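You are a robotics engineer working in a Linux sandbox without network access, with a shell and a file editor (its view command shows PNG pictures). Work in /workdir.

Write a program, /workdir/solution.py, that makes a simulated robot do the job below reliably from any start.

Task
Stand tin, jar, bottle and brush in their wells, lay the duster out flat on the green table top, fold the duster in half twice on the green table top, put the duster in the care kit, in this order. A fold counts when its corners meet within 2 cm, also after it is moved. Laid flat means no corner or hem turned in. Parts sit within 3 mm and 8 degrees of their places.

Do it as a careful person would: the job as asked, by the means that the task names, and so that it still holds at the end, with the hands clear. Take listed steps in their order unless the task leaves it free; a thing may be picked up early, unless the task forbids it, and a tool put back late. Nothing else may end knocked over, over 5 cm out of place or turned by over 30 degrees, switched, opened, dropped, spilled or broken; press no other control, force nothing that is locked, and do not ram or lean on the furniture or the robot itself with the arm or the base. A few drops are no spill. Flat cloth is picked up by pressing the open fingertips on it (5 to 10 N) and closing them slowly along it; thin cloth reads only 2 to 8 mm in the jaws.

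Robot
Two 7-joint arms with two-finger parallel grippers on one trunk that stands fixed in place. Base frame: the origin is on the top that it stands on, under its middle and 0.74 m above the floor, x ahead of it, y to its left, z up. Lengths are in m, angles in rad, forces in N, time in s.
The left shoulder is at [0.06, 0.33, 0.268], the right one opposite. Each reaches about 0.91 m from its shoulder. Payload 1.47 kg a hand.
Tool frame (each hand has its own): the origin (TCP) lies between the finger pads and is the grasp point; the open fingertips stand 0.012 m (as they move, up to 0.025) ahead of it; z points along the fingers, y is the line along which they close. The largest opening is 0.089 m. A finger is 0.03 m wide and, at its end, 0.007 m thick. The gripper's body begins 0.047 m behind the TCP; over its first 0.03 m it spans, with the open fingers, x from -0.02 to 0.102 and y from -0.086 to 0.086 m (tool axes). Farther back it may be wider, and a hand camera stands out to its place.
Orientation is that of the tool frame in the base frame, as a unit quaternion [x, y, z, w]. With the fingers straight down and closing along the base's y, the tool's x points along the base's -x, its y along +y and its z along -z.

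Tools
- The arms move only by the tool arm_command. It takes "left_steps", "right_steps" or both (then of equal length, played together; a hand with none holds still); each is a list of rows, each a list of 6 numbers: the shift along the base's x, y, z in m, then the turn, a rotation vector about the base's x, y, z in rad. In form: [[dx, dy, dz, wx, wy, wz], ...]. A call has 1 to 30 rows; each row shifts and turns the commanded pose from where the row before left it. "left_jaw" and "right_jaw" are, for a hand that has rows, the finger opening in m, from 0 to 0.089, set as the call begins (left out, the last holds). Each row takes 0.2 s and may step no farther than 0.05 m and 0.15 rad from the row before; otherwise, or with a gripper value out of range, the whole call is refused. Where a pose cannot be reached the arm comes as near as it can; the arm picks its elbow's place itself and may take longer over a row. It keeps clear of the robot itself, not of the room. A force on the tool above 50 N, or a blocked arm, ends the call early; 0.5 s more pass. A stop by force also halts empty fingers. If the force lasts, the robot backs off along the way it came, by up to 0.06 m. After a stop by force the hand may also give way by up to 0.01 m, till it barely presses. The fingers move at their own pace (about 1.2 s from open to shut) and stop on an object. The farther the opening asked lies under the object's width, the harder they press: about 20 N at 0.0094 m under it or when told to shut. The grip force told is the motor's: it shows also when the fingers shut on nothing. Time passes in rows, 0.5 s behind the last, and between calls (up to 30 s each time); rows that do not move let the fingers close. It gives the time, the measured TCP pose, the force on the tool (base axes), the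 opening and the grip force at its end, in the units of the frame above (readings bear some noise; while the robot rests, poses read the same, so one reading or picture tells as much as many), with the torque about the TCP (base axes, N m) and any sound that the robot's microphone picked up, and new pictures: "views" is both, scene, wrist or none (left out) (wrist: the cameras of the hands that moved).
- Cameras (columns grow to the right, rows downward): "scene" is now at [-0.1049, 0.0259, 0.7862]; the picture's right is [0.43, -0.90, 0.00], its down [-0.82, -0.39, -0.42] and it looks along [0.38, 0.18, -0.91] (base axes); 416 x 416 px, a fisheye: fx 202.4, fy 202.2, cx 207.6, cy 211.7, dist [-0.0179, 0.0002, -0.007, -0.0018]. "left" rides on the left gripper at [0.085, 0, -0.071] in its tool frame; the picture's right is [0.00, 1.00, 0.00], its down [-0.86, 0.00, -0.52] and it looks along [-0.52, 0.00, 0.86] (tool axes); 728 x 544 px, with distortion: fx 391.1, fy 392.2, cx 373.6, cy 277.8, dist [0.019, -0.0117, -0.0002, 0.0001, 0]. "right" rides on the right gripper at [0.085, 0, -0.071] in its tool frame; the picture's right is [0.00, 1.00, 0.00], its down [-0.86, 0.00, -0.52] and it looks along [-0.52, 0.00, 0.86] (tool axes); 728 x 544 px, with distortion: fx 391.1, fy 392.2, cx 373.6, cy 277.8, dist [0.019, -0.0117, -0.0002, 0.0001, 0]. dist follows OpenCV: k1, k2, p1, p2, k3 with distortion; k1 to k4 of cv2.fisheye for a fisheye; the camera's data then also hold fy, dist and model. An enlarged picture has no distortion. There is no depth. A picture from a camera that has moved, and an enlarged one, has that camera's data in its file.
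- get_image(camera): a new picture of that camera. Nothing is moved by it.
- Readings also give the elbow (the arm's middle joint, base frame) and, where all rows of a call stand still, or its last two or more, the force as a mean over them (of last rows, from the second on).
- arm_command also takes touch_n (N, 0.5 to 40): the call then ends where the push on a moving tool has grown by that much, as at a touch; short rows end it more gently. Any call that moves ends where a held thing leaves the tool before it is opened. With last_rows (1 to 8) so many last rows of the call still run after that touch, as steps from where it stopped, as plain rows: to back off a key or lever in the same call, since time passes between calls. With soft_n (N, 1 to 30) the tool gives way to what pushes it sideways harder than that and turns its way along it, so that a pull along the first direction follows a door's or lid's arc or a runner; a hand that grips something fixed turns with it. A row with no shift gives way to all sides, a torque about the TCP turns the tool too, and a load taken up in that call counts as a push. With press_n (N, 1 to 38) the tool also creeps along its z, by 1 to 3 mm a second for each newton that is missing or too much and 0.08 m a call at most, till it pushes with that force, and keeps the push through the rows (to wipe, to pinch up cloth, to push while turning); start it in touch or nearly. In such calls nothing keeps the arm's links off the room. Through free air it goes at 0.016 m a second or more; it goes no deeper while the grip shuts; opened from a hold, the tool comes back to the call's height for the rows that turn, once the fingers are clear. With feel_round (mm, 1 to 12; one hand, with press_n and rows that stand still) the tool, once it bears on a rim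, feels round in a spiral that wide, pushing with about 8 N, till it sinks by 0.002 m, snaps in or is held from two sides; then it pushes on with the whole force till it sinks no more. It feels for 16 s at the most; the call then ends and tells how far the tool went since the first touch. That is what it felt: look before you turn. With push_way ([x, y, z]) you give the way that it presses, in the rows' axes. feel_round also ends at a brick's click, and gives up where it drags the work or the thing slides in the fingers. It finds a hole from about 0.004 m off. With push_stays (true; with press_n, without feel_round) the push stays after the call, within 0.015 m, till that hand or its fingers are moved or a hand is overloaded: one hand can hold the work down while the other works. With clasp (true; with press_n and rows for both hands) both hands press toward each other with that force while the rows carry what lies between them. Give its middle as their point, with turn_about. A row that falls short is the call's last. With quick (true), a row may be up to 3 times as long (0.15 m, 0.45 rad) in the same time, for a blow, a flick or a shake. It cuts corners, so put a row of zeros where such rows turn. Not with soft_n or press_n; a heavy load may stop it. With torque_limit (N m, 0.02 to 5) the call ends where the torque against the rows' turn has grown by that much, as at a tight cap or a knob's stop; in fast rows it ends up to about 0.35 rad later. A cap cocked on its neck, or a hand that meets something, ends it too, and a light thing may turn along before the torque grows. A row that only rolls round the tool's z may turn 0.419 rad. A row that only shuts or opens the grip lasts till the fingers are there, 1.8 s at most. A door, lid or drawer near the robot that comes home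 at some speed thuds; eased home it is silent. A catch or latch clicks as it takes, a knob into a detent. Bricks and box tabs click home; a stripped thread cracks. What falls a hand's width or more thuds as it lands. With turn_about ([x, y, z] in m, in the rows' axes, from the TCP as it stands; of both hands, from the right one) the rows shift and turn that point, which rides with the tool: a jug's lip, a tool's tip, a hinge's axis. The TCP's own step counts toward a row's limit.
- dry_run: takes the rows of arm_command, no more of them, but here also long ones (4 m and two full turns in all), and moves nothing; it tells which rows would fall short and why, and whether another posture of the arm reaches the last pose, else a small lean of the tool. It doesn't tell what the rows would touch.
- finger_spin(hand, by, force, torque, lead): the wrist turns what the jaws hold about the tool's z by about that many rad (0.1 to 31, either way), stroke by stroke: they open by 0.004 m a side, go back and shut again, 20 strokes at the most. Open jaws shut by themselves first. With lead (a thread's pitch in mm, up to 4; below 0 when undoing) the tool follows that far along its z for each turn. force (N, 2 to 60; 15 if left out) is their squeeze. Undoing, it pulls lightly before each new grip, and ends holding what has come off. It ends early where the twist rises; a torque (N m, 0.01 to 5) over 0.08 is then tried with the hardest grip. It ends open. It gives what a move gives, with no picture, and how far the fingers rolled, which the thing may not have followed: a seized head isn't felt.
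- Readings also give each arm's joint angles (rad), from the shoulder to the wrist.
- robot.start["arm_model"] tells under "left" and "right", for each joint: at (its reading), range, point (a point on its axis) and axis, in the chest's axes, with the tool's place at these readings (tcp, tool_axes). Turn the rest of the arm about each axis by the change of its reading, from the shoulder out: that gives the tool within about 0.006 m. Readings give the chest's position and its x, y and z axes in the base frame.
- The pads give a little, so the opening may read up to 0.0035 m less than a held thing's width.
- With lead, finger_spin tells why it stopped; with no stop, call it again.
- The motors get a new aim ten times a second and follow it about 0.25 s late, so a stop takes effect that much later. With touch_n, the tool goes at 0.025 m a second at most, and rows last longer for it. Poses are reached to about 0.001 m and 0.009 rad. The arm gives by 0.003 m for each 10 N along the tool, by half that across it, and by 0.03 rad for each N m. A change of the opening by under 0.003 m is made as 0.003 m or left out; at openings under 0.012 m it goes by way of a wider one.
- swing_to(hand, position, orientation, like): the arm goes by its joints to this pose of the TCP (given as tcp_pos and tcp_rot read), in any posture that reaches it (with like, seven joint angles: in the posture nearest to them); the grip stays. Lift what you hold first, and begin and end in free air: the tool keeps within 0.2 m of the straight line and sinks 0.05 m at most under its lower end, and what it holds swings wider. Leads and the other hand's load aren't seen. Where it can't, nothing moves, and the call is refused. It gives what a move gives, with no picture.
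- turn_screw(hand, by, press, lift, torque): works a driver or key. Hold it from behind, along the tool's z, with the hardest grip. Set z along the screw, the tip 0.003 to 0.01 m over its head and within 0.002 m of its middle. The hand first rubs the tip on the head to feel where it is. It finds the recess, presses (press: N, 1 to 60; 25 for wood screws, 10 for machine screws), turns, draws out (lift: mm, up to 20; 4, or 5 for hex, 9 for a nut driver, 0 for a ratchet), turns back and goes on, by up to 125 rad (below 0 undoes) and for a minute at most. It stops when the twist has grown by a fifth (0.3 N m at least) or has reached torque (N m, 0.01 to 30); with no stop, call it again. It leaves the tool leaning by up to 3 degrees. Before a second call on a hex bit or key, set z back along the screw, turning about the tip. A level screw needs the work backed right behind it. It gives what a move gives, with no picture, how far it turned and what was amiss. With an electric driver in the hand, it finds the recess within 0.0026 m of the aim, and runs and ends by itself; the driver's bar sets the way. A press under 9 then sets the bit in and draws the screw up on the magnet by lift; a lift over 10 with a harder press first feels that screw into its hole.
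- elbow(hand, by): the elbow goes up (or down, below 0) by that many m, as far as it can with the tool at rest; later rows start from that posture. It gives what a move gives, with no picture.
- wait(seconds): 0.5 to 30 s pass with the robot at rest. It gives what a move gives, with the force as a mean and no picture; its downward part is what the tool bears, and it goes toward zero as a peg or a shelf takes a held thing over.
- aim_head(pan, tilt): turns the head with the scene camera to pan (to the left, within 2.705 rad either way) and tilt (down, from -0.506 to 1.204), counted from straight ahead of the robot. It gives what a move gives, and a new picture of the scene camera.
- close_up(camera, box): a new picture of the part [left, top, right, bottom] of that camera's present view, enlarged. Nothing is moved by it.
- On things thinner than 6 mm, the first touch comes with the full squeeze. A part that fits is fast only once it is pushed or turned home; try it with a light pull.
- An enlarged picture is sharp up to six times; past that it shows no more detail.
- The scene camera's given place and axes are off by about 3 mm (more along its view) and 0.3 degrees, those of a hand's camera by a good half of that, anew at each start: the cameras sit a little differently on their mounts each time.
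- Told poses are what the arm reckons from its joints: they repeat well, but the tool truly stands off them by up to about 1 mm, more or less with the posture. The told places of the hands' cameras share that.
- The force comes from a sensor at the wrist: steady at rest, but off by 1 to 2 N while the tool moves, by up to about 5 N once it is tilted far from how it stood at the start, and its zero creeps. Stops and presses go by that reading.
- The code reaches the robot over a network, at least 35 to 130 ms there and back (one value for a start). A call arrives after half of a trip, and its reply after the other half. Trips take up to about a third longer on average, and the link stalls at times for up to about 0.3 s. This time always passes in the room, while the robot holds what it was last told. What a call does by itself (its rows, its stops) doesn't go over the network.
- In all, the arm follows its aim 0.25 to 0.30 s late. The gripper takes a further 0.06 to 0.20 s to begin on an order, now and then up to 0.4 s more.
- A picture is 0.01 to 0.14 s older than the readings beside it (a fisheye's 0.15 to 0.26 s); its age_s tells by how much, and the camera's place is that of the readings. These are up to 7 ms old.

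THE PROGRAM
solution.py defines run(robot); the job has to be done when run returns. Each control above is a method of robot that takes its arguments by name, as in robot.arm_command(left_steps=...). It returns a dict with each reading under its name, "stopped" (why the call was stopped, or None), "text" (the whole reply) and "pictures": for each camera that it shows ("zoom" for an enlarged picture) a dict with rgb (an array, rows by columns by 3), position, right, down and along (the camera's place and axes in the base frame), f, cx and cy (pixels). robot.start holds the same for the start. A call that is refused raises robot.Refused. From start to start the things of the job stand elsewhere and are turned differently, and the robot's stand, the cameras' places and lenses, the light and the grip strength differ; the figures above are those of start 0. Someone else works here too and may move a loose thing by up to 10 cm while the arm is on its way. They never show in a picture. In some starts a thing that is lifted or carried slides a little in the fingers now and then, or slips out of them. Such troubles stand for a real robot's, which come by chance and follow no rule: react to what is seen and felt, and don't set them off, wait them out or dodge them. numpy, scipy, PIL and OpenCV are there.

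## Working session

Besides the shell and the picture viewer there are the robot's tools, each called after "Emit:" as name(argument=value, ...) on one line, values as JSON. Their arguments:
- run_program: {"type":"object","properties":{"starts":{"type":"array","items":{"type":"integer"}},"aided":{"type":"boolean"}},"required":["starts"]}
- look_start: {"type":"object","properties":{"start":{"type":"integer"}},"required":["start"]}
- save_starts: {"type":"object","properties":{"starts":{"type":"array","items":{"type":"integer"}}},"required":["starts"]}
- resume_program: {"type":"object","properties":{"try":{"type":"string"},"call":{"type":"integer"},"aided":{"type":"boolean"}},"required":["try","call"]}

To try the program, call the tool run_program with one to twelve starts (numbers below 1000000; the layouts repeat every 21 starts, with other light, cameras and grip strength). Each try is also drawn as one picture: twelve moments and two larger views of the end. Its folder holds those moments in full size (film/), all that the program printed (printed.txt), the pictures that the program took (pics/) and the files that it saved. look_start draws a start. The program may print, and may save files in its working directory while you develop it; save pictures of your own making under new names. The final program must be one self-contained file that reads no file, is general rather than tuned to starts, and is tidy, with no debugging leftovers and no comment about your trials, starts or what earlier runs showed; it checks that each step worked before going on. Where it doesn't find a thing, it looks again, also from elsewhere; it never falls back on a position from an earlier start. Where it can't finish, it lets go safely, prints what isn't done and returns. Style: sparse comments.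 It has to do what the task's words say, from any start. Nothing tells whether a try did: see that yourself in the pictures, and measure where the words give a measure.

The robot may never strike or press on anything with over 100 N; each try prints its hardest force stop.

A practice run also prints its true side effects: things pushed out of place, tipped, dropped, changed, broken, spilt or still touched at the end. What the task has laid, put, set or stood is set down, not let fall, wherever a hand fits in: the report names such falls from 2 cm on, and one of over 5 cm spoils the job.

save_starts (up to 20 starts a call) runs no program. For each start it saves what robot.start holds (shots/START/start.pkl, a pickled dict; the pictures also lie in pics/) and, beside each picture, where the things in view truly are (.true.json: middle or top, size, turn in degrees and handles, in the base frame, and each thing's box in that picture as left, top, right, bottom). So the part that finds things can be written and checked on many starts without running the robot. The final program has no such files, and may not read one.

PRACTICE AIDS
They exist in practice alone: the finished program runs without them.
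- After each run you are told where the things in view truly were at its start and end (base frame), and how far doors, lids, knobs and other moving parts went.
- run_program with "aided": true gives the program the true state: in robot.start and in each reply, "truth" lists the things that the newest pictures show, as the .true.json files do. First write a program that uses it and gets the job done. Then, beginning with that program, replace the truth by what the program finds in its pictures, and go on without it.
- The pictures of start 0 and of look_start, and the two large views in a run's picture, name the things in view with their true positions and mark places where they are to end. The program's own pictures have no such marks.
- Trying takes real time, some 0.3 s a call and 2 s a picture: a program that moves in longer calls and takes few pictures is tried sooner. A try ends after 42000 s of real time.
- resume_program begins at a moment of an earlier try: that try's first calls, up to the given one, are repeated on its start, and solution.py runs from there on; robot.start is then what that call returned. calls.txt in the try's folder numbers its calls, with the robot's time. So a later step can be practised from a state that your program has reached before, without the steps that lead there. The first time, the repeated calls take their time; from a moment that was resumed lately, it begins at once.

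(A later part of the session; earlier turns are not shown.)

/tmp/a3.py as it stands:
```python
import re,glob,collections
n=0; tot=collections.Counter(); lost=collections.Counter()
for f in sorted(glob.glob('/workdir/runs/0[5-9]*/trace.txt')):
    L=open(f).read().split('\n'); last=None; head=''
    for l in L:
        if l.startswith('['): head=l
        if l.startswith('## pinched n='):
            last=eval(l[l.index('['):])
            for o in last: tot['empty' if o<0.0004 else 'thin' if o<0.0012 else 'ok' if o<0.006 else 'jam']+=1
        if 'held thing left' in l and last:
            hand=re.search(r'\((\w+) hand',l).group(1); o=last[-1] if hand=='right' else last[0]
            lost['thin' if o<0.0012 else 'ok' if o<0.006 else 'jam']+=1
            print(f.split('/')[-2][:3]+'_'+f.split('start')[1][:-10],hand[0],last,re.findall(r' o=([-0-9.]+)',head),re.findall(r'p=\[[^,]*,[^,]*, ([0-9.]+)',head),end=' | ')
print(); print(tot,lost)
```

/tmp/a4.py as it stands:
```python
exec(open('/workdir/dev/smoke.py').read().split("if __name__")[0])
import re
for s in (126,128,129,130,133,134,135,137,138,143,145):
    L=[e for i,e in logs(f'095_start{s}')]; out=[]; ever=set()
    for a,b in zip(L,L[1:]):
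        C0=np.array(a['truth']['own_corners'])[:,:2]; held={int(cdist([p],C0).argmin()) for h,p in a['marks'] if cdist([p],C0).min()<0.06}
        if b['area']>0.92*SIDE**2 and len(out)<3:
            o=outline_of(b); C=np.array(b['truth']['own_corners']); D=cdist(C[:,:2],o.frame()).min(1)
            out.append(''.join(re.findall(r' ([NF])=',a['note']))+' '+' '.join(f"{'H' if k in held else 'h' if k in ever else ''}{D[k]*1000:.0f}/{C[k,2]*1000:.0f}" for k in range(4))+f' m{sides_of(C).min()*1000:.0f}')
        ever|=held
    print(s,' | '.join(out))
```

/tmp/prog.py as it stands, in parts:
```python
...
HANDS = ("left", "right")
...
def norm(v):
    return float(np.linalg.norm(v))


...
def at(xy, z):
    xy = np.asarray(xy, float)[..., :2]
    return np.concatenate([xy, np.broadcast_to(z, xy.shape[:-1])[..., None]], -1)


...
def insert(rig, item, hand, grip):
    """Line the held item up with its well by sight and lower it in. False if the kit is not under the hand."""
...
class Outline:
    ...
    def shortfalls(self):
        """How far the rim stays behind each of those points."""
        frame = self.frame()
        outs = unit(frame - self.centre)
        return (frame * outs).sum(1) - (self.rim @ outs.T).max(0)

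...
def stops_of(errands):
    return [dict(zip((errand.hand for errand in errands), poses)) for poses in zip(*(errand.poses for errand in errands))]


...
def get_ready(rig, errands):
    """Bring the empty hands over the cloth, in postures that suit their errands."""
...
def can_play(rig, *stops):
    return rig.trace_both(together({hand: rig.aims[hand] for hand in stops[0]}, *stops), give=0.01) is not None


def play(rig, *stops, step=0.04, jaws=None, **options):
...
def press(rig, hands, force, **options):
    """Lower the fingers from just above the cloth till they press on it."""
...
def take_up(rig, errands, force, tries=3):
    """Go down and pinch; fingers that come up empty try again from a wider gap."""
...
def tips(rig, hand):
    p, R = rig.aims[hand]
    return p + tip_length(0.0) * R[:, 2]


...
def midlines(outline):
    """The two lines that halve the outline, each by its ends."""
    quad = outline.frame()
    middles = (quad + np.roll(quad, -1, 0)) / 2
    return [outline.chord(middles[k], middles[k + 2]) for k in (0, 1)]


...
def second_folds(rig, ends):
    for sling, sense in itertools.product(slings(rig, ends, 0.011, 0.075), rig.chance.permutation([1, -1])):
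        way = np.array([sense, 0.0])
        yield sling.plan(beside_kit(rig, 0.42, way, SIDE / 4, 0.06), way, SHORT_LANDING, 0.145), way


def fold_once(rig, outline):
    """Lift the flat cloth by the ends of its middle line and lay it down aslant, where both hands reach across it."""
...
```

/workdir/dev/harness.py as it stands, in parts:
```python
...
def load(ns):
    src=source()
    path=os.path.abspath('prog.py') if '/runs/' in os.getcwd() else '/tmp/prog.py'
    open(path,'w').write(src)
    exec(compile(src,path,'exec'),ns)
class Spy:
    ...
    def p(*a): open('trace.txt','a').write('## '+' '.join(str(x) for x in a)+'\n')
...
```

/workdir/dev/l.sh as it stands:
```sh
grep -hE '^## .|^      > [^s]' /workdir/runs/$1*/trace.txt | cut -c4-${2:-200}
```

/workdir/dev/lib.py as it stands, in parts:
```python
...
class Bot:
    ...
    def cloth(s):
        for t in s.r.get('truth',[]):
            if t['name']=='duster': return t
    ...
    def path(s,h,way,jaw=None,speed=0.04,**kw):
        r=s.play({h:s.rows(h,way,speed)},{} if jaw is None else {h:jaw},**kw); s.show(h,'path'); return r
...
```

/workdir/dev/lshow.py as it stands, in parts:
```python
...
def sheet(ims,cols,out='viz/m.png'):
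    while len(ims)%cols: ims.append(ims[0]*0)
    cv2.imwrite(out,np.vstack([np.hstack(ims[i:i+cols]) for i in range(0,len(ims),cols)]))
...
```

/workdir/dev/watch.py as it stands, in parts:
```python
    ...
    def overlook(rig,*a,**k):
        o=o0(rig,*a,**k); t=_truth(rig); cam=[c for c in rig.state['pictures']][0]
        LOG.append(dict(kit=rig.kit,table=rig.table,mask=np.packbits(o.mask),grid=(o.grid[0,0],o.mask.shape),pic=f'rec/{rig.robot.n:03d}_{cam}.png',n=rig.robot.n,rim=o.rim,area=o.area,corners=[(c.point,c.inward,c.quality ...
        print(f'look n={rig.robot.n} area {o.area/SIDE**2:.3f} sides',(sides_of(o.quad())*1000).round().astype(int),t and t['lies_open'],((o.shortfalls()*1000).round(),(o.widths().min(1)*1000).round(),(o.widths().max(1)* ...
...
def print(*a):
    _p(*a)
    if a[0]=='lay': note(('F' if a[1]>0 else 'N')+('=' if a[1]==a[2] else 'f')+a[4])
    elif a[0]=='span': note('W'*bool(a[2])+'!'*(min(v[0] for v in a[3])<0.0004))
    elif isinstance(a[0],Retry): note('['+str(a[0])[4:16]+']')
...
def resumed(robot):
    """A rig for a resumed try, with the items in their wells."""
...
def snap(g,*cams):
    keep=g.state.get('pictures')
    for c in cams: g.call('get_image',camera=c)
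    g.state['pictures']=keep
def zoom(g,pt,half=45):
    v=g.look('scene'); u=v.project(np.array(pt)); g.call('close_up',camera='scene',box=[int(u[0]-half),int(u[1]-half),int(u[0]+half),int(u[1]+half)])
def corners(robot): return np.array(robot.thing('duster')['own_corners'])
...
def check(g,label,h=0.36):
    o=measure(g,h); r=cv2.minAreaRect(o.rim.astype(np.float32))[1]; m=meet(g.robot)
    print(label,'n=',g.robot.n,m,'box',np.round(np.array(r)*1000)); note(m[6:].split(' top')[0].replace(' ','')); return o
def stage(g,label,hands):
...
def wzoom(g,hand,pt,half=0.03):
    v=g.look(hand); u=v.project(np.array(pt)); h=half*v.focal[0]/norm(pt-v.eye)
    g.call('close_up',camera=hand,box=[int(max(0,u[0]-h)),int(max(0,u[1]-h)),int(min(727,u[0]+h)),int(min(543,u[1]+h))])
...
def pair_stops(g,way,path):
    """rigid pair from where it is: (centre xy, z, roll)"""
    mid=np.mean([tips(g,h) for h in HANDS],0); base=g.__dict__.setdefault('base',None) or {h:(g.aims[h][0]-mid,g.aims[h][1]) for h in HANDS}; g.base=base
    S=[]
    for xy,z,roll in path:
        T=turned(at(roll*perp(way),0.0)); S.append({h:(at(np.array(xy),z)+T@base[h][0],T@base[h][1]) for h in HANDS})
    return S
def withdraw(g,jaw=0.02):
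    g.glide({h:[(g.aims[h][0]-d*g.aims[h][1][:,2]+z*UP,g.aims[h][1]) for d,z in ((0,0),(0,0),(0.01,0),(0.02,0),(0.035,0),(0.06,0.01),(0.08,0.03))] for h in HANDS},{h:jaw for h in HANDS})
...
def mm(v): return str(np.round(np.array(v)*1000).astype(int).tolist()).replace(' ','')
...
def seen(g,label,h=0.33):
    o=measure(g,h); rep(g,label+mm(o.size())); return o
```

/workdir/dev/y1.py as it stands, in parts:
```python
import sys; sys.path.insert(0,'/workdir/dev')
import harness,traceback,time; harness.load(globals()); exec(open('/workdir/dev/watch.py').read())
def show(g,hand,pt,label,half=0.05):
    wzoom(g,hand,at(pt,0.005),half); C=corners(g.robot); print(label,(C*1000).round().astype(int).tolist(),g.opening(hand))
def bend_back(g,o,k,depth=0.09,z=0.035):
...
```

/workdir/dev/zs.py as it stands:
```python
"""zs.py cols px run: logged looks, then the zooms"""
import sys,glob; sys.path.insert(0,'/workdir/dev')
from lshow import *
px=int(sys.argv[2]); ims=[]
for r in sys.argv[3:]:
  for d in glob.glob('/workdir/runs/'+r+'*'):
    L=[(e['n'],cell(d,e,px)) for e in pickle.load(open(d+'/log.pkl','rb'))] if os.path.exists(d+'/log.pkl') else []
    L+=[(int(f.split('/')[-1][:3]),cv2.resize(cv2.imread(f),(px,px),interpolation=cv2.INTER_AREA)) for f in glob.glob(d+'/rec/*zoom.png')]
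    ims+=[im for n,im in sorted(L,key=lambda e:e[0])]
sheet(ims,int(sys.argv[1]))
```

View /workdir/viz/m.png

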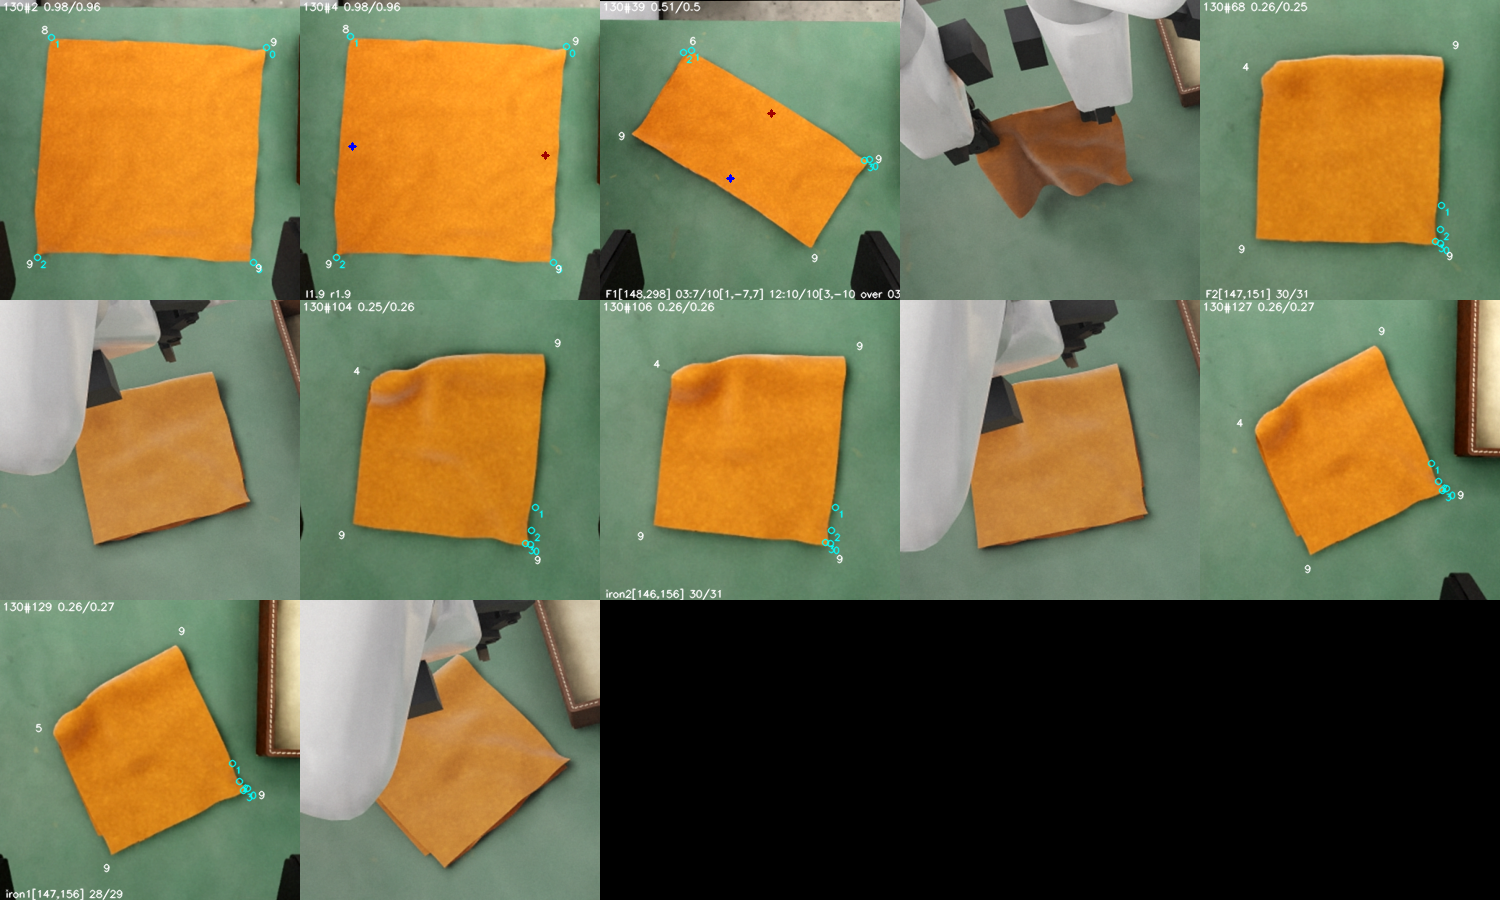

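```bash
cd /workdir && for r in 073 074 075 076 077 078 079 080 081 082 083 084 085 086 087 088 089; do d=$(ls -d runs/${r}_*); echo "== $r $(sed -n '/^def run/,$p' $d/solution.py | grep -v 'def run\|resumed\|try:\|except' | tr -s ' ' | tr '\n' ' ' | cut -c1-330)"; echo "   -> $(grep -hE '^## .*pairs' $d/trace.txt | sed 's/## //; s/ n= [0-9]*//; s/ box.*//' | tr '\n' ';' | cut -c1-200)"; done
```

```text
== 073  g.park('right'); g.calibrate('left',g.kit[:2]+[0,0.06])  o=measure(g); print('frame',(o.frame()*1000).round().tolist(),(corners(robot)[:,:2]*1000).round().tolist()); s=fold_once(g,o)  o=check(g,'F1'); s=fold_again(g,o)  o=check(g,'F2'); pack(g,o,s)  o=check(g,'PK') 
   -> F1 pairs [9, 22] all 294 top 0.015;F2 pairs [12, 19] all 38 top 0.017;PK pairs [13, 20] all 32 top 0.031;
== 074  g.park('right'); g.calibrate('left',g.kit[:2]+[0,0.06])  o=measure(g); print('frame',(o.frame()*1000).round().tolist(),(corners(robot)[:,:2]*1000).round().tolist()); s=fold_once(g,o)  o=check(g,'F1'); s=fold_again(g,o)  o=check(g,'F2'); pack(g,o,s)  o=check(g,'PK') 
   -> F1 pairs [7, 10] all 291 top 0.014;F2 pairs [22, 10] all 35 top 0.025;PK pairs [21, 6] all 66 top 0.029;
== 075  rel(g,'hang',True)  for k,d in enumerate([(0,-20),(40,-13.5),(40,-13.5),(30,-28),(30,-28),(30,-29),(10,-2)]):  both(g,np.array([d[0],0,d[1]])/1000); rel(g,'s',k in(0,1,2,4,6))  tip_over(g,np.array([1.,0]),0.035); rel(g,'end',True) 
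   -> 
== 076  cs(g,'start'); C=corners(robot); mid=C.mean(0); g.park('right')  for k in (2,3,0):  out=unit((C[k]-mid)[:2]); spot=C[k,:2]  for yaw in (0.0,-0.8,0.8):  if g.travel('left',at(spot-0.03*heading(yaw),0.05),down(yaw,-0.1),0.089): wzoom(g,'left',C[k]); break  R=g.aims['left'][1]; R=down(angle_of(R[:,0]))  g.set_jaws({'left':0.0}); g
   -> 
== 077  cs(g,'start'); C=corners(robot); mid=C.mean(0); g.park('right')  for k in (3,0,2):  out=unit((C[k]-mid)[:2]); spot=C[k,:2]  def peek():  for yaw in (0.0,-0.8,0.8):  if g.travel('left',at(spot-0.05*heading(yaw),0.07),down(yaw,0.0),0.089): wzoom(g,'left',C[k]); return  peek()  if not any(g.travel('left',*tip_pose(at(spot-0.012*ou
   -> 
== 078  cs(g,'start'); C=corners(robot); mid=C.mean(0); g.park('right')  for k,plan in ((3,[(12,10,0),(28,10,0),(44,10,0),(20,30,0),(20,10,20)]),(2,[(12,10,15),(28,10,0),(44,10,0),(12,30,0)])):  out=unit((C[k]-mid)[:2]); spot=C[k,:2]; y0=wrap(2*(angle_of(out)+np.pi/2))/2  if not any(g.travel('left',*tip_pose(at(spot-0.012*out,0.06),dow
   -> 
== 079  o=measure(g); ends=min(midlines(o),key=lambda e:abs(e[0,0]-e[1,0])); way=np.array([1.,0])  E=slings(g,ends,0.008,0.04)[0].plan(np.array([0.48,0.19]),way,LANDING); assert get_ready(g,E)  take_up(g,E,5); S=stops_of(E); play(g,*S[3:-5],step=0.02); rel(g,'hang')  C=corners(robot)  for k in (0,1): zoom(g,(C[k]+C[3-k])/2+0.02*UP,22) 
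   -> F1 pairs [2, 4] all 291 top 0.013;
== 080  cs(g,'start'); c=corners(robot).mean(0)  for hand,look,el in (('left',0.8,0.35),('left',-0.6,0.35),('left',0.8,0.7),('right',1.3,0.5)):  g.park(other(hand)); d=np.r_[np.cos(el)*heading(look),-np.sin(el)]; eye=c-0.15*d  ok=False  for pitch in (0.55,0.35,0.15,0.0):  R=down(look+np.pi,-pitch); p=eye-R@LENS  if g.travel(hand,p,R,0.
   -> 
== 081  X=g.table[1]; y=0.12; N=np.array([-1.,0]); g.base=None  def go(label,path):  S=pair_stops(g,N,[((x,y),z,r) for x,z,r in path]); play(g,*S,step=0.02); rel(g,label)  rel(g,'hang')  for r in (0.3,0.0):  go('beyond',[(X+0.01,0.15,0.3),(X+0.01,0.06,0.3)]); go(f'wiped{r}',[(X-0.05,0.03,0.3),(X-0.15,0.014,r),(X-0.17,0.011,r)])  go('ha
   -> F2 pairs [14, 8] all 53 top 0.023;
== 082  o=overlook(g); c=min(o.corners,key=lambda c:norm(c.point-corners(robot)[1,:2])); cs(g,'start')  for hand,hold in itertools.product(HANDS,holds_at(o,c)):  P=hold.approach(g,hand); P+=[(P[-1][0]-0.027*UP,P[-1][1])]; E=[Errand(g,hand,P,hold.jaw)]  if get_ready(g,E): break  print(hand,hold.side); S=stops_of(E); take_up(g,E,6); cs(g
   -> 
== 083  y=0.11; N=np.array([-1.,0]); g.base=None  def go(label,path,step=0.02):  S=pair_stops(g,N,[((x,y),z,0) for x,z in path]); play(g,*S,step=step)  if label: rel(g,label); print(' ',[g.opening(h) for h in HANDS],robot.thing('duster')['top_z'])  for k in range(3):  go('hang',[(0.43,0.145),(0.58,0.145)]); go('landed',[(0.58,0.125),(0
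   -> F2 pairs [30, 20] all 48 top 0.039;
== 084  g.cloth=np.array([[0.45,0.11]]); o=check(g,'F2'); spine=np.array([-1.,0]); jaw=0.055  back, front = sorted(max(midlines(o), key=lambda ends: abs(unit(ends[1] - ends[0]) @ spine)), key=lambda end: end @ spine)  ahead = unit(front - back)  for errand, way in packings(g, front - (0.012 + jaw / 2) * ahead, ahead, jaw):  if get_read
   -> F2 pairs [16, 10] all 16 top 0.018;pinch 12 [409, 110, 4] [[103,-68,2],[104,-64,1],[96,-69,1],[96,-56,4]] pairs [4, 13] all 14 top 0.028;lift 15 [408, 112, 168] [[37,23,3],[41,17,1],[-21,-59,3],[7,-33
== 085  h='left'; jaw=0.075; F=6  P=np.array([0.37+0.012+jaw/2,0.11]); R=down(np.pi/2)  g.park('right'); g.travel(h,*tip_pose(at(P,0.06),R,jaw),jaw)  def st(l,pic=True):  p=tips(g,h); wzoom(g,h,at(p,max(0.01,p[2])),0.06) if pic else snap(g,'scene'); print(l,robot.n,g.opening(h),g.state[h+'_finger_force'],g.force(h),round(p[2]*1000,1),s
   -> 
== 086  g.cloth=np.array([[0.45,0.11]]); o=measure(g); spine=np.array([-1.,0])  back, front = sorted(max(midlines(o), key=lambda ends: abs(unit(ends[1] - ends[0]) @ spine)), key=lambda end: end @ spine)  ahead = unit(front - back)  for errand, way in packings(g, front - (off + jaw / 2) * ahead, ahead, jaw):  if get_ready(g, [errand]): 
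   -> pinch 0.0086 [420, 111, 5] [[69,-67,3],[72,-65,1],[63,-71,1],[64,-53,4]] pairs [15, 11] all 18 top 0.038;hang 0.0058 [598, -85, 90] [[18,-69,23],[14,-66,19],[11,-72,25],[15,-57,33]] pairs [16, 9] all 
== 087  g.cloth=np.array([[0.45,0.11]]); o=measure(g); spine=np.array([-1.,0])  back, front = sorted(max(midlines(o), key=lambda ends: abs(unit(ends[1] - ends[0]) @ spine)), key=lambda end: end @ spine)  ahead = unit(front - back)  for errand, way in packings(g, front - (off + jaw / 2) * ahead, ahead, jaw):  if get_ready(g, [errand]): 
   -> pinch 0.0133 [398, 110, 3] [[91,-69,2],[91,-64,1],[83,-69,1],[86,-54,3]] pairs [5, 15] all 16 top 0.036;hang 0.013 [593, -85, 90] [[13,-66,-14],[13,-62,-25],[13,-57,-13],[15,-56,5]] pairs [12, 18] all
== 088  g.cloth=np.array([[0.45,0.11]]); o=measure(g); spine=np.array([-1.,0])  back, front = sorted(max(midlines(o), key=lambda ends: abs(unit(ends[1] - ends[0]) @ spine)), key=lambda end: end @ spine)  ahead = unit(front - back)  for errand, way in packings(g, front - (off + jaw / 2) * ahead, ahead, jaw):  if get_ready(g, [errand]): 
   -> pinch 0.004 [433, 110, 3] [[48,-70,8],[48,-70,2],[52,-71,1],[46,-55,4]] pairs [16, 4] all 17 top 0.037;hang 0.0036 [600, -84, 82] [[32,-67,45],[25,-69,40],[16,-68,25],[19,-51,40]] pairs [21, 18] all 2
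== 089  g.cloth=corners(robot)[:,:2].mean(0)[None]+[-0.06,0.04]; o=check(g,'F1',0.4)  ends=max(midlines(o),key=lambda e:norm(e[0]-e[1])); P=ends.mean(0); ahead=unit(ends[0]-ends[1]); ahead*=np.sign(ahead[0])*sense  way=np.array([sense,0.]); end=np.array([0.42,0.13])+0.06*way; turn=wrap(angle_of(way)-angle_of(ahead))  for h,flip in iter
   -> F1 pairs [7, 10] all 291 top 0.014;pinch 0.0029 [422, 231, 3] [[100,76,1],[1,-134,1],[5,-136,9],[100,68,1]] pairs [8, 9] all 232 top 0.037;hang 0.0029 [297, 131, 140] [[17,-33,15],[25,-46,21],[6,-68,2
```

```bash
cd /workdir && for r in 079 081 083 088 089; do echo == $r; sh dev/l.sh $r 150 | grep -v '^look\|pinched\|^ *>\|^  *\['; done | head -60
```

```text
== 079
hang [279, 189, 158] [[-9,142,29],[-10,-144,23],[0,-146,23],[-7,139,30]]
landed [480, 190, 9] [[-127,142,12],[-132,-148,2],[-129,-149,1],[-125,142,10]]
F1 n= 24 pairs [2, 4] all 291 top 0.013 box [148. 301.]
end [[353,332,11],[348,43,3],[351,41,1],[355,332,10]] [289.   4. 291.   2.]
== 081
hang [299, 99, 143] [[7,-71,29],[6,-62,23],[-15,-67,27],[8,-56,36]]
beyond [605, 120, 60] [[1,-68,-56],[5,-61,-7],[-20,-70,1],[4,-48,-49]]
wiped0.3 [425, 120, 11] [[112,-72,1],[99,-73,1],[82,-77,1],[110,-67,2]]
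hang [495, 120, 150] [[-3,-70,33],[-4,-68,31],[-13,-66,35],[-2,-52,40]]
beyond [605, 120, 60] [[-1,-68,-57],[2,-50,-41],[-6,-67,1],[5,-50,-49]]
wiped0.0 [425, 120, 11] [[106,-76,1],[91,-60,1],[67,-71,1],[103,-71,2]]
hang [495, 120, 150] [[-8,-69,35],[-10,-67,30],[-20,-67,35],[-4,-48,41]]
hang [580, 120, 145] [[-6,-70,28],[-8,-68,24],[-17,-68,29],[-2,-50,35]]
near [410, 120, 11] [[113,-70,2],[118,-65,1],[107,-69,1],[112,-57,3]]
hang [300, 120, 145] [[13,-68,28],[9,-68,24],[0,-68,27],[9,-49,36]]
far [480, 120, 11] [[-106,-70,7],[-115,-70,9],[-115,-69,13],[-81,-51,6]]
dragged [530, 120, 11] [[-106,-70,7],[-114,-70,9],[-115,-69,13],[-81,-51,6]]
hang [470, 120, 145] [[-15,-67,28],[-18,-68,24],[-20,-69,28],[-2,-49,41]]
beyond [605, 120, 60] [[-8,-66,-58],[-10,-70,1],[-20,-71,1],[1,-48,-43]]
wiped [425, 120, 11] [[106,-73,1],[62,-75,1],[54,-74,1],[101,-60,2]]
F2 n= 41 pairs [14, 8] all 53 top 0.023 box [148. 154.]
end [[532,48,1],[487,45,1],[479,46,1],[528,61,2]] [45.  8. 51. 14.]
== 083
hang [580, 110, 145] [[5,-71,32],[3,-62,25],[-18,-67,29],[7,-56,38]]
landed [400, 110, 11] [[111,-70,2],[111,-65,1],[103,-70,1],[107,-56,3]]
free [400, 110, 60] [[112,-70,2],[113,-65,1],[104,-70,1],[108,-55,3]]
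gripped [396, 110, 5] [[98,-93,1],[111,-83,1],[103,-86,1],[93,-81,4]]
[18.3, 4.0]
hang [580, 110, 145] [[-21,-107,51],[-8,-93,32],[-24,-82,30],[16,-62,50]]
landed [400, 110, 11] [[87,-104,32],[100,-101,7],[101,-79,1],[92,-66,7]]
free [400, 110, 60] [[87,-104,32],[101,-101,8],[102,-79,1],[93,-65,6]]
gripped [396, 110, 5] [[77,-105,26],[94,-95,4],[93,-71,1],[80,-59,7]]
[22.4, 16.9]
hang [580, 110, 145] [[9,-118,61],[-9,-92,39],[-26,-71,36],[12,-59,58]]
landed [400, 110, 11] [[81,-104,30],[98,-93,7],[99,-71,1],[86,-60,11]]
free [400, 110, 60] [[82,-104,29],[99,-93,7],[99,-71,1],[86,-60,11]]
F2 n= 46 pairs [30, 20] all 48 top 0.039 box [162. 155.]
== 088
0.075 9 0.024 left [-0.9945 -0.1043]
pinch 0.004 [433, 110, 3] [[48,-70,8],[48,-70,2],[52,-71,1],[46,-55,4]] pairs [16, 4] all 17 top 0.037
hang 0.0036 [600, -84, 82] [[32,-67,45],[25,-69,40],[16,-68,25],[19,-51,40]] pairs [21, 18] all 26 top 0.112
landed 0.0036 [462, -99, 19] [[45,-69,13],[45,-67,6],[47,-66,6],[54,-40,7]] pairs [7, 27] all 31 top 0.051
PK n= 31 pairs [7, 13] all 16 top 0.024 box [155. 158.]
== 089
F1 n= 2 pairs [7, 10] all 291 top 0.014 box [300. 152.]
pinch 0.0029 [422, 231, 3] [[100,76,1],[1,-134,1],[5,-136,9],[100,68,1]] pairs [8, 9] all 232 top 0.037
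hang 0.0029 [297, 131, 140] [[17,-33,15],[25,-46,21],[6,-68,23],[21,-41,32]] pairs [19, 29] all 38 top 0.169
landed 0.0029 [480, 130, 11] [[-114,-45,1],[-102,-54,1],[-115,-72,11],[-90,-61,2]] pairs [15, 29] all 29 top 0.04
F2 n= 24 pairs [28, 25] all 30 top 0.031 box [152. 159.]
```

```bash
cd /workdir && cat > dev/a2.py <<'E'
import sys; sys.path.insert(0,'/workdir/dev')
import harness,traceback,time; harness.load(globals()); exec(open('/workdir/dev/watch.py').read())
exec(open('/workdir/dev/y1.py').read().split('def run')[0].split('\n',2)[2].replace("print('","(lambda *a:0)('").replace('print(label','(lambda *a:0)(label').replace('wzoom(g,hand,at(pt,0.005),half);',''))
def rl(g,label,way):
    snap(g,'scene'); p=np.mean([tips(g,h) for h in HANDS],0); C=corners(g.robot); d=C[:,:2]-p[:2]
    print(label,'back',mm(-d@way),'side',mm(d[:,1]),'z',mm(C[:,2]),round(cdist(C,C).max()*1000))
def run(robot):
    robot,g=resumed(robot); g.berth=0.008; g.cloth=np.array([[0.45,0.12]])
    try:
        overlook(g); o=overlook(g)
        if o.shortfalls().max()>0.014: bend_back(g,o,o.shortfalls().argmax()); o=overlook(g)
        fold_once(g,o); o=seen(g,'F1',0.39)
        for E,way in second_folds(g,min(midlines(o),key=lambda e:norm(e[0]-e[1]))):
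            if E and get_ready(g,E): break
        take_up(g,E,7,tries=2); play(g,*stops_of(E)[3:-5],step=0.02); rl(g,'hang',way); y=0.08; g.base=None
        for sense,roll,drag in ((-1,0,0),(1,0,0),(-1,0.3,0),(1,0.3,0),(-1,0,0.1),(-1,0.55,0),(-1,0.4,0.06)):
            way=np.array([sense,0.]); end=np.array([0.40-drag if sense<0 else 0.45,y])
            P=[(0.18+drag,0.15,roll),(0.18+drag,0.12,roll),(0.1+drag*0.7,0.09,roll),(0.01,0.016,roll),(0,0.014,roll)]
            S=pair_stops(g,way,[(end-t*way,z,r) for t,z,r in P]); p=np.mean([tips(g,h) for h in HANDS],0); U=pair_stops(g,way,[(p[:2],0.15,0)])
            if not can_play(g,*U,*S): print('cannot',sense,roll); continue
            play(g,*U,*S,step=0.02); rl(g,f'{sense} {roll} {drag}',way); last=way
        withdraw(g); rl(g,'free',last); g.cloth=(end-0.06*last)[None]; seen(g,'F2'); zoom(g,at(g.cloth.mean(0),0.0),28)
    except Exception: print('CRASH',traceback.format_exc()[-900:])
E
cp dev/a2.py solution.py; python -c "exec(open('solution.py').read())"
```

```text
(no output)
```

Emit:
resume_program(try="095_start130", call=311, aided=true)

```text
start 130: the program ran to its end; ended at 742 s after 76 calls; force stops 0; side effects: none; picture: runs/104_start130/film.png
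truly, at the start (base frame, m): care kit middle [0.46, -0.238, 0.015], turned 89.0 degrees; horsehair brush middle [0.238, -0.107, 0.018], turned 162.0 degrees; balm tin middle [0.263, -0.349, 0.014], turned -115.0 degrees; wax jar middle [0.166, -0.18, 0.021], turned 34.0 degrees; lotion bottle middle [0.327, 0.007, 0.042], turned 154.0 degrees; duster middle [0.32, 0.21, 0.016], its own corners [[0.358, 0.094, 0.001], [0.325, 0.194, 0.001], [0.223, 0.299, 0.001], [0.392, 0.233, 0.001]], 25% lying open; green table top top [0.25, 0.012, 0.0], turned 0.0 degrees; care kit top [0.461, -0.188, 0.005], turned 89.0 degrees
truly, at the end (base frame, m): care kit middle [0.46, -0.238, 0.015], turned 89.0 degrees; horsehair brush middle [0.458, -0.337, 0.03], turned 179.0 degrees; balm tin middle [0.521, -0.325, 0.026], turned -111.0 degrees; wax jar middle [0.395, -0.314, 0.033], turned -22.0 degrees; lotion bottle middle [0.392, -0.36, 0.054], turned 9.0 degrees; duster middle [0.343, 0.079, 0.007], its own corners [[0.386, -0.003, 0.004], [0.415, 0.013, 0.001], [0.436, 0.027, 0.001], [0.413, 0.017, 0.001]], 26% lying open; green table top top [0.25, 0.012, 0.0], turned 0.0 degrees; care kit top [0.461, -0.188, 0.005], turned 89.0 degrees
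```

Emit:
resume_program(try="095_start134", call=244, aided=true)

```text
start 134: the program ran to its end; ended at 637 s after 78 calls; force stops 0; side effects: none; picture: runs/105_start134/film.png
truly, at the start (base frame, m): care kit middle [0.401, -0.145, 0.015], turned 92.0 degrees; horsehair brush middle [0.06, -0.122, 0.018], turned -6.0 degrees; balm tin middle [0.199, -0.009, 0.014], turned -31.0 degrees; wax jar middle [0.256, -0.354, 0.021], turned 6.0 degrees; lotion bottle middle [0.183, -0.138, 0.042], turned 7.0 degrees; duster middle [0.3, 0.184, 0.02], its own corners [[0.373, 0.084, 0.003], [0.319, 0.184, 0.001], [0.181, 0.221, 0.001], [0.344, 0.189, 0.048]], 20% lying open; green table top top [0.2, 0.062, 0.0], turned 0.0 degrees; care kit top [0.4, -0.095, 0.005], turned 92.0 degrees
truly, at the end (base frame, m): care kit middle [0.401, -0.148, 0.015], turned 92.0 degrees; horsehair brush middle [0.404, -0.246, 0.03], turned -178.0 degrees; balm tin middle [0.467, -0.232, 0.026], turned -96.0 degrees; wax jar middle [0.341, -0.226, 0.033], turned 14.0 degrees; lotion bottle middle [0.34, -0.272, 0.054], turned 42.0 degrees; duster middle [0.346, 0.082, 0.005], its own corners [[0.409, 0.013, 0.001], [0.411, 0.011, 0.016], [0.425, 0.016, 0.004], [0.415, 0.02, 0.002]], 26% lying open; green table top top [0.2, 0.062, 0.0], turned 0.0 degrees; care kit top [0.399, -0.098, 0.005], turned 92.0 degrees
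```

```bash
cd /workdir; for r in 104 105; do ls -l --time-style=full-iso runs/$r*/prog.py runs/$r*/film.png | cut -c30-; sh dev/l.sh $r 200 | grep -v '^look\|pinched'; done; python dev/zs.py 6 250 104 105
```

```text
320 1970-01-01 00:00:00.000000000 +0000 runs/104_start130/film.png
299 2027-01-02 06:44:55.988630864 +0000 runs/104_start130/prog.py
F1[148,296] 03:7/10[0,-7,7] 12:11/11[2,-11,0] top 0.017
hang back [25,-14,-15,2] side [-61,-62,-58,-61] z [28,32,16,21] 42
-1 0 0 back [97,112,128,109] side [-61,-69,-63,-62] z [1,1,2,1] 31
1 0 0 back [119,84,108,118] side [-71,-79,-72,-65] z [8,3,2,3] 37
-1 0.3 0 back [94,111,129,113] side [-71,-66,-60,-62] z [5,3,1,1] 37
1 0.3 0 back [113,98,128,119] side [-75,-72,-52,-68] z [11,1,6,2] 36
-1 0 0.1 back [85,114,135,112] side [-83,-67,-52,-63] z [5,1,1,1] 59
cannot -1 0.55
cannot -1 0.4
free back [86,115,136,113] side [-84,-68,-54,-64] z [4,1,1,1] 58
F2[156,169] 58/58 [[-26,-16,4],[3,-1,1],[24,14,1],[1,4,1]] top 0.031
877 1970-01-01 00:00:00.000000000 +0000 runs/105_start134/film.png
299 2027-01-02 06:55:17.136032783 +0000 runs/105_start134/prog.py
F1[151,299] 03:3/10[1,-3,10] 12:9/16[-2,-9,13] top 0.016
hang back [16,-29,-3,6] side [-67,-61,-61,-60] z [26,36,14,22] 46
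cannot -1 0
cannot 1 0
cannot -1 0.3
cannot 1 0.3
-1 0 0.1 back [108,110,124,115] side [-67,-68,-64,-60] z [1,17,5,3] 19
cannot -1 0.55
cannot -1 0.4
free back [109,111,125,115] side [-47,-49,-44,-40] z [1,16,4,2] 19
F2[153,155] 16/19 [[-6,-2,1],[-4,-4,16],[10,1,4],[0,5,2]] top 0.026
```

```bash
cd /workdir && python - <<'E'
s=open('dev/a2.py').read()
a=s.index("        for sense,roll,drag in"); b=s.index("    except Exception: print('CRASH'")
s=s[:a]+'''        way=np.array([-1.,0]); end=np.array([0.38,y]); C=corners(g.robot); hand=min(HANDS,key=lambda h:norm(tips(g,h)[:2]-C.mean(0)[:2]))
        for t,z in ((0.18,0.15),(0.15,0.115),(0.1,0.095),(0.055,0.055),(0.01,0.016),(0,0.012),(-0.04,0.012),(-0.05,0.04),(-0.08,0.04),(-0.1,0.012)):
            play(g,*pair_stops(g,way,[(end-t*way,z,0)]),step=0.02); snap(g,hand); rl(g,f'{t} {z}',way)
'''+s[b:]
open('dev/a3.py','w').write(s)
E
cp dev/a3.py solution.py
cat > dev/ws.py <<'E'
"""ws.py cols px run cam [x0 y0 x1 y1]: raw wrist pictures"""
import sys,glob; sys.path.insert(0,'/workdir/dev')
from lshow import *
px=int(sys.argv[2]); fs=sorted(glob.glob(f'/workdir/runs/{sys.argv[3]}*/rec/*_{sys.argv[4]}.png')); b=list(map(int,sys.argv[5:9])) or [0,0,728,544]
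ims=[]
for f in fs:
    im=cv2.imread(f)[b[1]:b[3],b[0]:b[2]]; im=cv2.resize(im,(px,px*im.shape[0]//im.shape[1]),interpolation=cv2.INTER_AREA); cv2.putText(im,f.split('/')[-1][:3],(2,12),0,0.4,(255,255,255),1); ims.append(im)
sheet(ims,int(sys.argv[1]))
E
```

```text
(no output)
```

Emit:
resume_program(try="095_start130", call=311, aided=true)

```text
start 130: the program ran to its end; ended at 703 s after 78 calls; force stops 0; side effects: care cloth is still touched; picture: runs/106_start130/film.png
truly, at the start (base frame, m): care kit middle [0.46, -0.238, 0.015], turned 89.0 degrees; horsehair brush middle [0.238, -0.107, 0.018], turned 162.0 degrees; balm tin middle [0.263, -0.349, 0.014], turned -115.0 degrees; wax jar middle [0.166, -0.18, 0.021], turned 34.0 degrees; lotion bottle middle [0.327, 0.007, 0.042], turned 154.0 degrees; duster middle [0.32, 0.21, 0.016], its own corners [[0.358, 0.094, 0.001], [0.325, 0.194, 0.001], [0.223, 0.299, 0.001], [0.392, 0.233, 0.001]], 25% lying open; green table top top [0.25, 0.012, 0.0], turned 0.0 degrees; care kit top [0.461, -0.188, 0.005], turned 89.0 degrees
truly, at the end (base frame, m): care kit middle [0.46, -0.238, 0.015], turned 89.0 degrees; horsehair brush middle [0.458, -0.337, 0.03], turned 179.0 degrees; wax jar middle [0.395, -0.314, 0.033], turned -22.0 degrees; lotion bottle middle [0.392, -0.36, 0.054], turned 9.0 degrees; duster middle [0.324, 0.082, 0.008], its own corners [[0.377, 0.011, 0.001], [0.391, 0.015, 0.002], [0.408, 0.021, 0.004], [0.39, 0.022, 0.001]], 23% lying open; green table top top [0.25, 0.012, 0.0], turned 0.0 degrees; care kit top [0.461, -0.188, 0.005], turned 89.0 degrees
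```

```bash
cd /workdir; sh dev/l.sh 106 200 | grep -v '^look\|pinched'; python dev/ws.py 4 364 106 right
```

```text
F1[148,296] 03:7/10[1,-7,7] 12:11/11[2,-11,0] top 0.016
hang back [27,-3,-3,8] side [-63,-60,-57,-61] z [28,33,12,22] 35
0.18 0.15 back [-15,14,9,-2] side [-64,-60,-58,-62] z [33,40,19,29] 30
0.15 0.115 back [-20,9,13,-3] side [-65,-59,-65,-61] z [1,6,1,1] 33
0.1 0.095 back [23,59,65,49] side [-71,-63,-66,-60] z [1,2,1,1] 42
0.055 0.055 back [65,98,103,86] side [-72,-66,-66,-63] z [4,4,1,3] 39
0.01 0.016 back [94,114,126,108] side [-70,-64,-61,-59] z [1,3,3,1] 33
0 0.012 back [97,113,128,110] side [-70,-65,-60,-58] z [1,2,4,1] 33
-0.04 0.012 back [96,112,127,110] side [-70,-66,-61,-59] z [1,2,4,1] 32
-0.05 0.04 back [87,103,118,101] side [-69,-64,-59,-57] z [1,3,3,1] 33
-0.08 0.04 back [86,102,118,100] side [-69,-65,-60,-58] z [1,3,4,1] 33
-0.1 0.012 back [97,111,128,110] side [-69,-65,-59,-58] z [1,2,4,1] 33
```

View /workdir/viz/m.png

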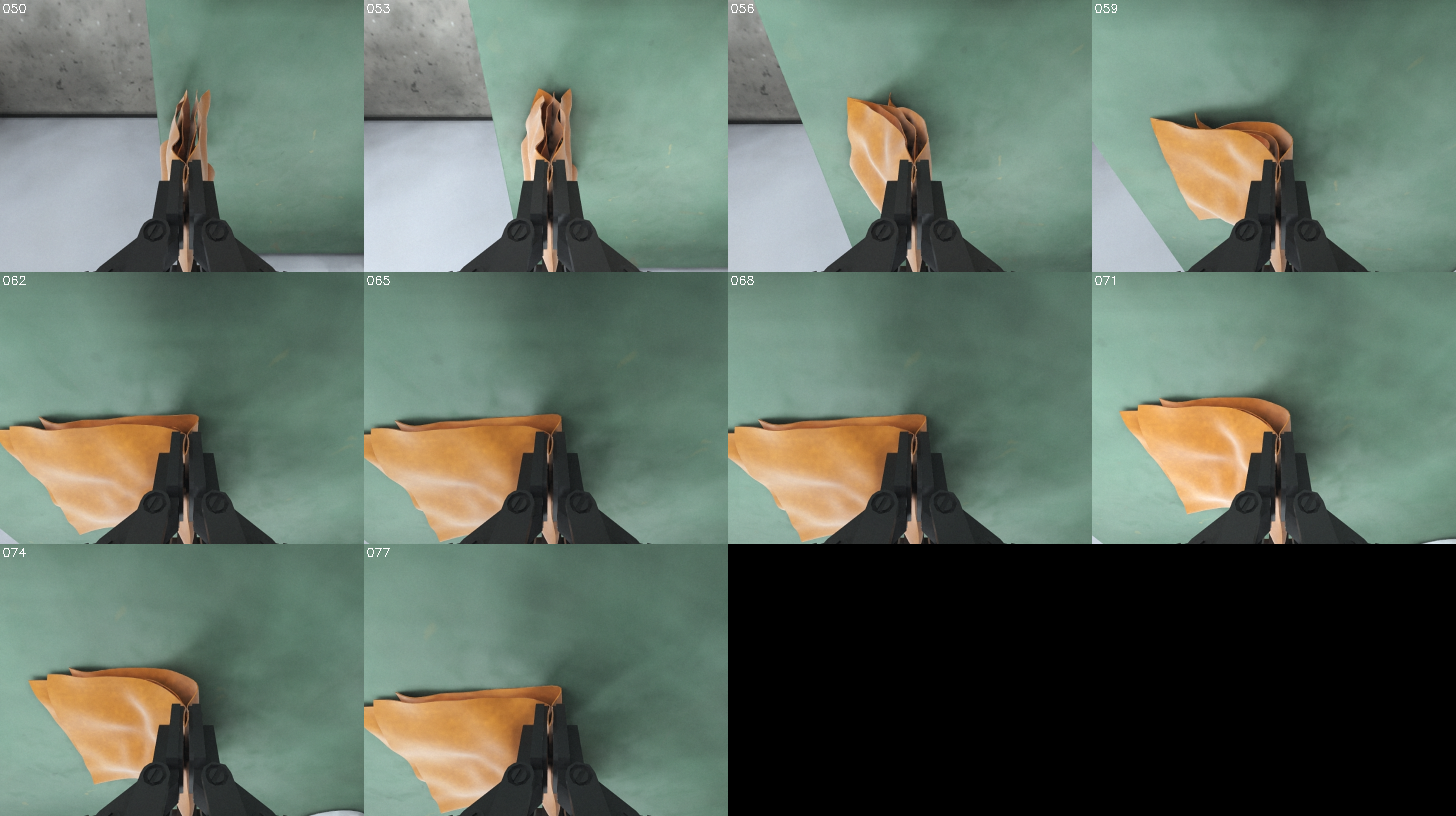

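```bash
cd /workdir && python - <<'E'
s=open('dev/a3.py').read()
a=s.index("        for t,z in ((0.18"); b=s.index("    except Exception: print('CRASH'")
s=s[:a]+'''        go=lambda *P,**k: play(g,*pair_stops(g,way,[(end-t*way,z,0) for t,z in P]),**k)
        go((0.18,0.15),(0.15,0.115),(0.1,0.095),(0.01,0.016),(0,0.012),step=0.02); snap(g,hand); rl(g,'landed',way)
        go((0,0.012),(-0.008,0.014),(-0.016,0.018),(-0.022,0.022),jaws={h:0.05 for h in HANDS}); snap(g,hand); rl(g,'open',way)
        for t,z in ((0.034,0.022),(0.044,0.018),(0.052,0.012),(0.057,0.006)): go((-t,z),step=0.005); snap(g,hand); rl(g,f'{t}',way)
        press(g,HANDS,3); snap(g,hand); rl(g,'pressed',way)
        go((-0.057,0.03),step=0.008); snap(g,hand); go((-0.057,0.09)); g.cloth=(end-0.05*way)[None]; seen(g,'F2')
'''+s[b:]
open('dev/a4.py','w').write(s)
E
cp dev/a4.py solution.py
```

```text
(no output)
```

Emit:
resume_program(try="095_start130", call=311, aided=true)

```text
start 130: the program ran to its end; ended at 732 s after 86 calls; force stops 0; side effects: none; picture: runs/107_start130/film.png
truly, at the start (base frame, m): care kit middle [0.46, -0.238, 0.015], turned 89.0 degrees; horsehair brush middle [0.238, -0.107, 0.018], turned 162.0 degrees; balm tin middle [0.263, -0.349, 0.014], turned -115.0 degrees; wax jar middle [0.166, -0.18, 0.021], turned 34.0 degrees; lotion bottle middle [0.327, 0.007, 0.042], turned 154.0 degrees; duster middle [0.32, 0.21, 0.016], its own corners [[0.358, 0.094, 0.001], [0.325, 0.194, 0.001], [0.223, 0.299, 0.001], [0.392, 0.233, 0.001]], 25% lying open; green table top top [0.25, 0.012, 0.0], turned 0.0 degrees; care kit top [0.461, -0.188, 0.005], turned 89.0 degrees
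truly, at the end (base frame, m): care kit middle [0.46, -0.238, 0.015], turned 89.0 degrees; horsehair brush middle [0.458, -0.337, 0.03], turned 179.0 degrees; balm tin middle [0.521, -0.325, 0.026], turned -111.0 degrees; wax jar middle [0.395, -0.314, 0.033], turned -22.0 degrees; lotion bottle middle [0.392, -0.36, 0.054], turned 9.0 degrees; duster middle [0.418, 0.077, 0.005], its own corners [[0.477, 0.0, 0.001], [0.485, 0.012, 0.002], [0.505, 0.018, 0.002], [0.484, 0.01, 0.001]], 28% lying open; green table top top [0.25, 0.012, 0.0], turned 0.0 degrees; care kit top [0.461, -0.188, 0.005], turned 89.0 degrees
```

```bash
cd /workdir; sh dev/l.sh 107 200 | grep -v '^look\|pinched'; python dev/ws.py 4 364 107 right 0 200 560 480
```

```text
F1[148,296] 03:7/10[0,-7,7] 12:10/10[1,-10,0] top 0.016
hang back [21,-19,-5,1] side [-71,-61,-57,-63] z [28,35,10,25] 42
landed back [100,114,128,106] side [-77,-68,-62,-68] z [2,2,2,1] 32
open back [122,137,151,129] side [-77,-68,-62,-68] z [1,1,1,1] 33
0.034 back [134,149,163,141] side [-77,-68,-62,-68] z [1,1,1,1] 33
0.044 back [144,159,173,151] side [-77,-68,-62,-68] z [1,1,1,1] 33
0.052 back [152,164,181,159] side [-78,-70,-63,-68] z [1,2,1,1] 33
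0.057 back [154,162,182,160] side [-79,-71,-64,-69] z [1,2,3,1] 32
pressed back [154,161,182,161] side [-79,-67,-60,-69] z [1,2,3,1] 34
F2[156,160] 33/33 [[-11,-10,1],[-3,2,2],[17,8,2],[-4,0,1]] top 0.018
```

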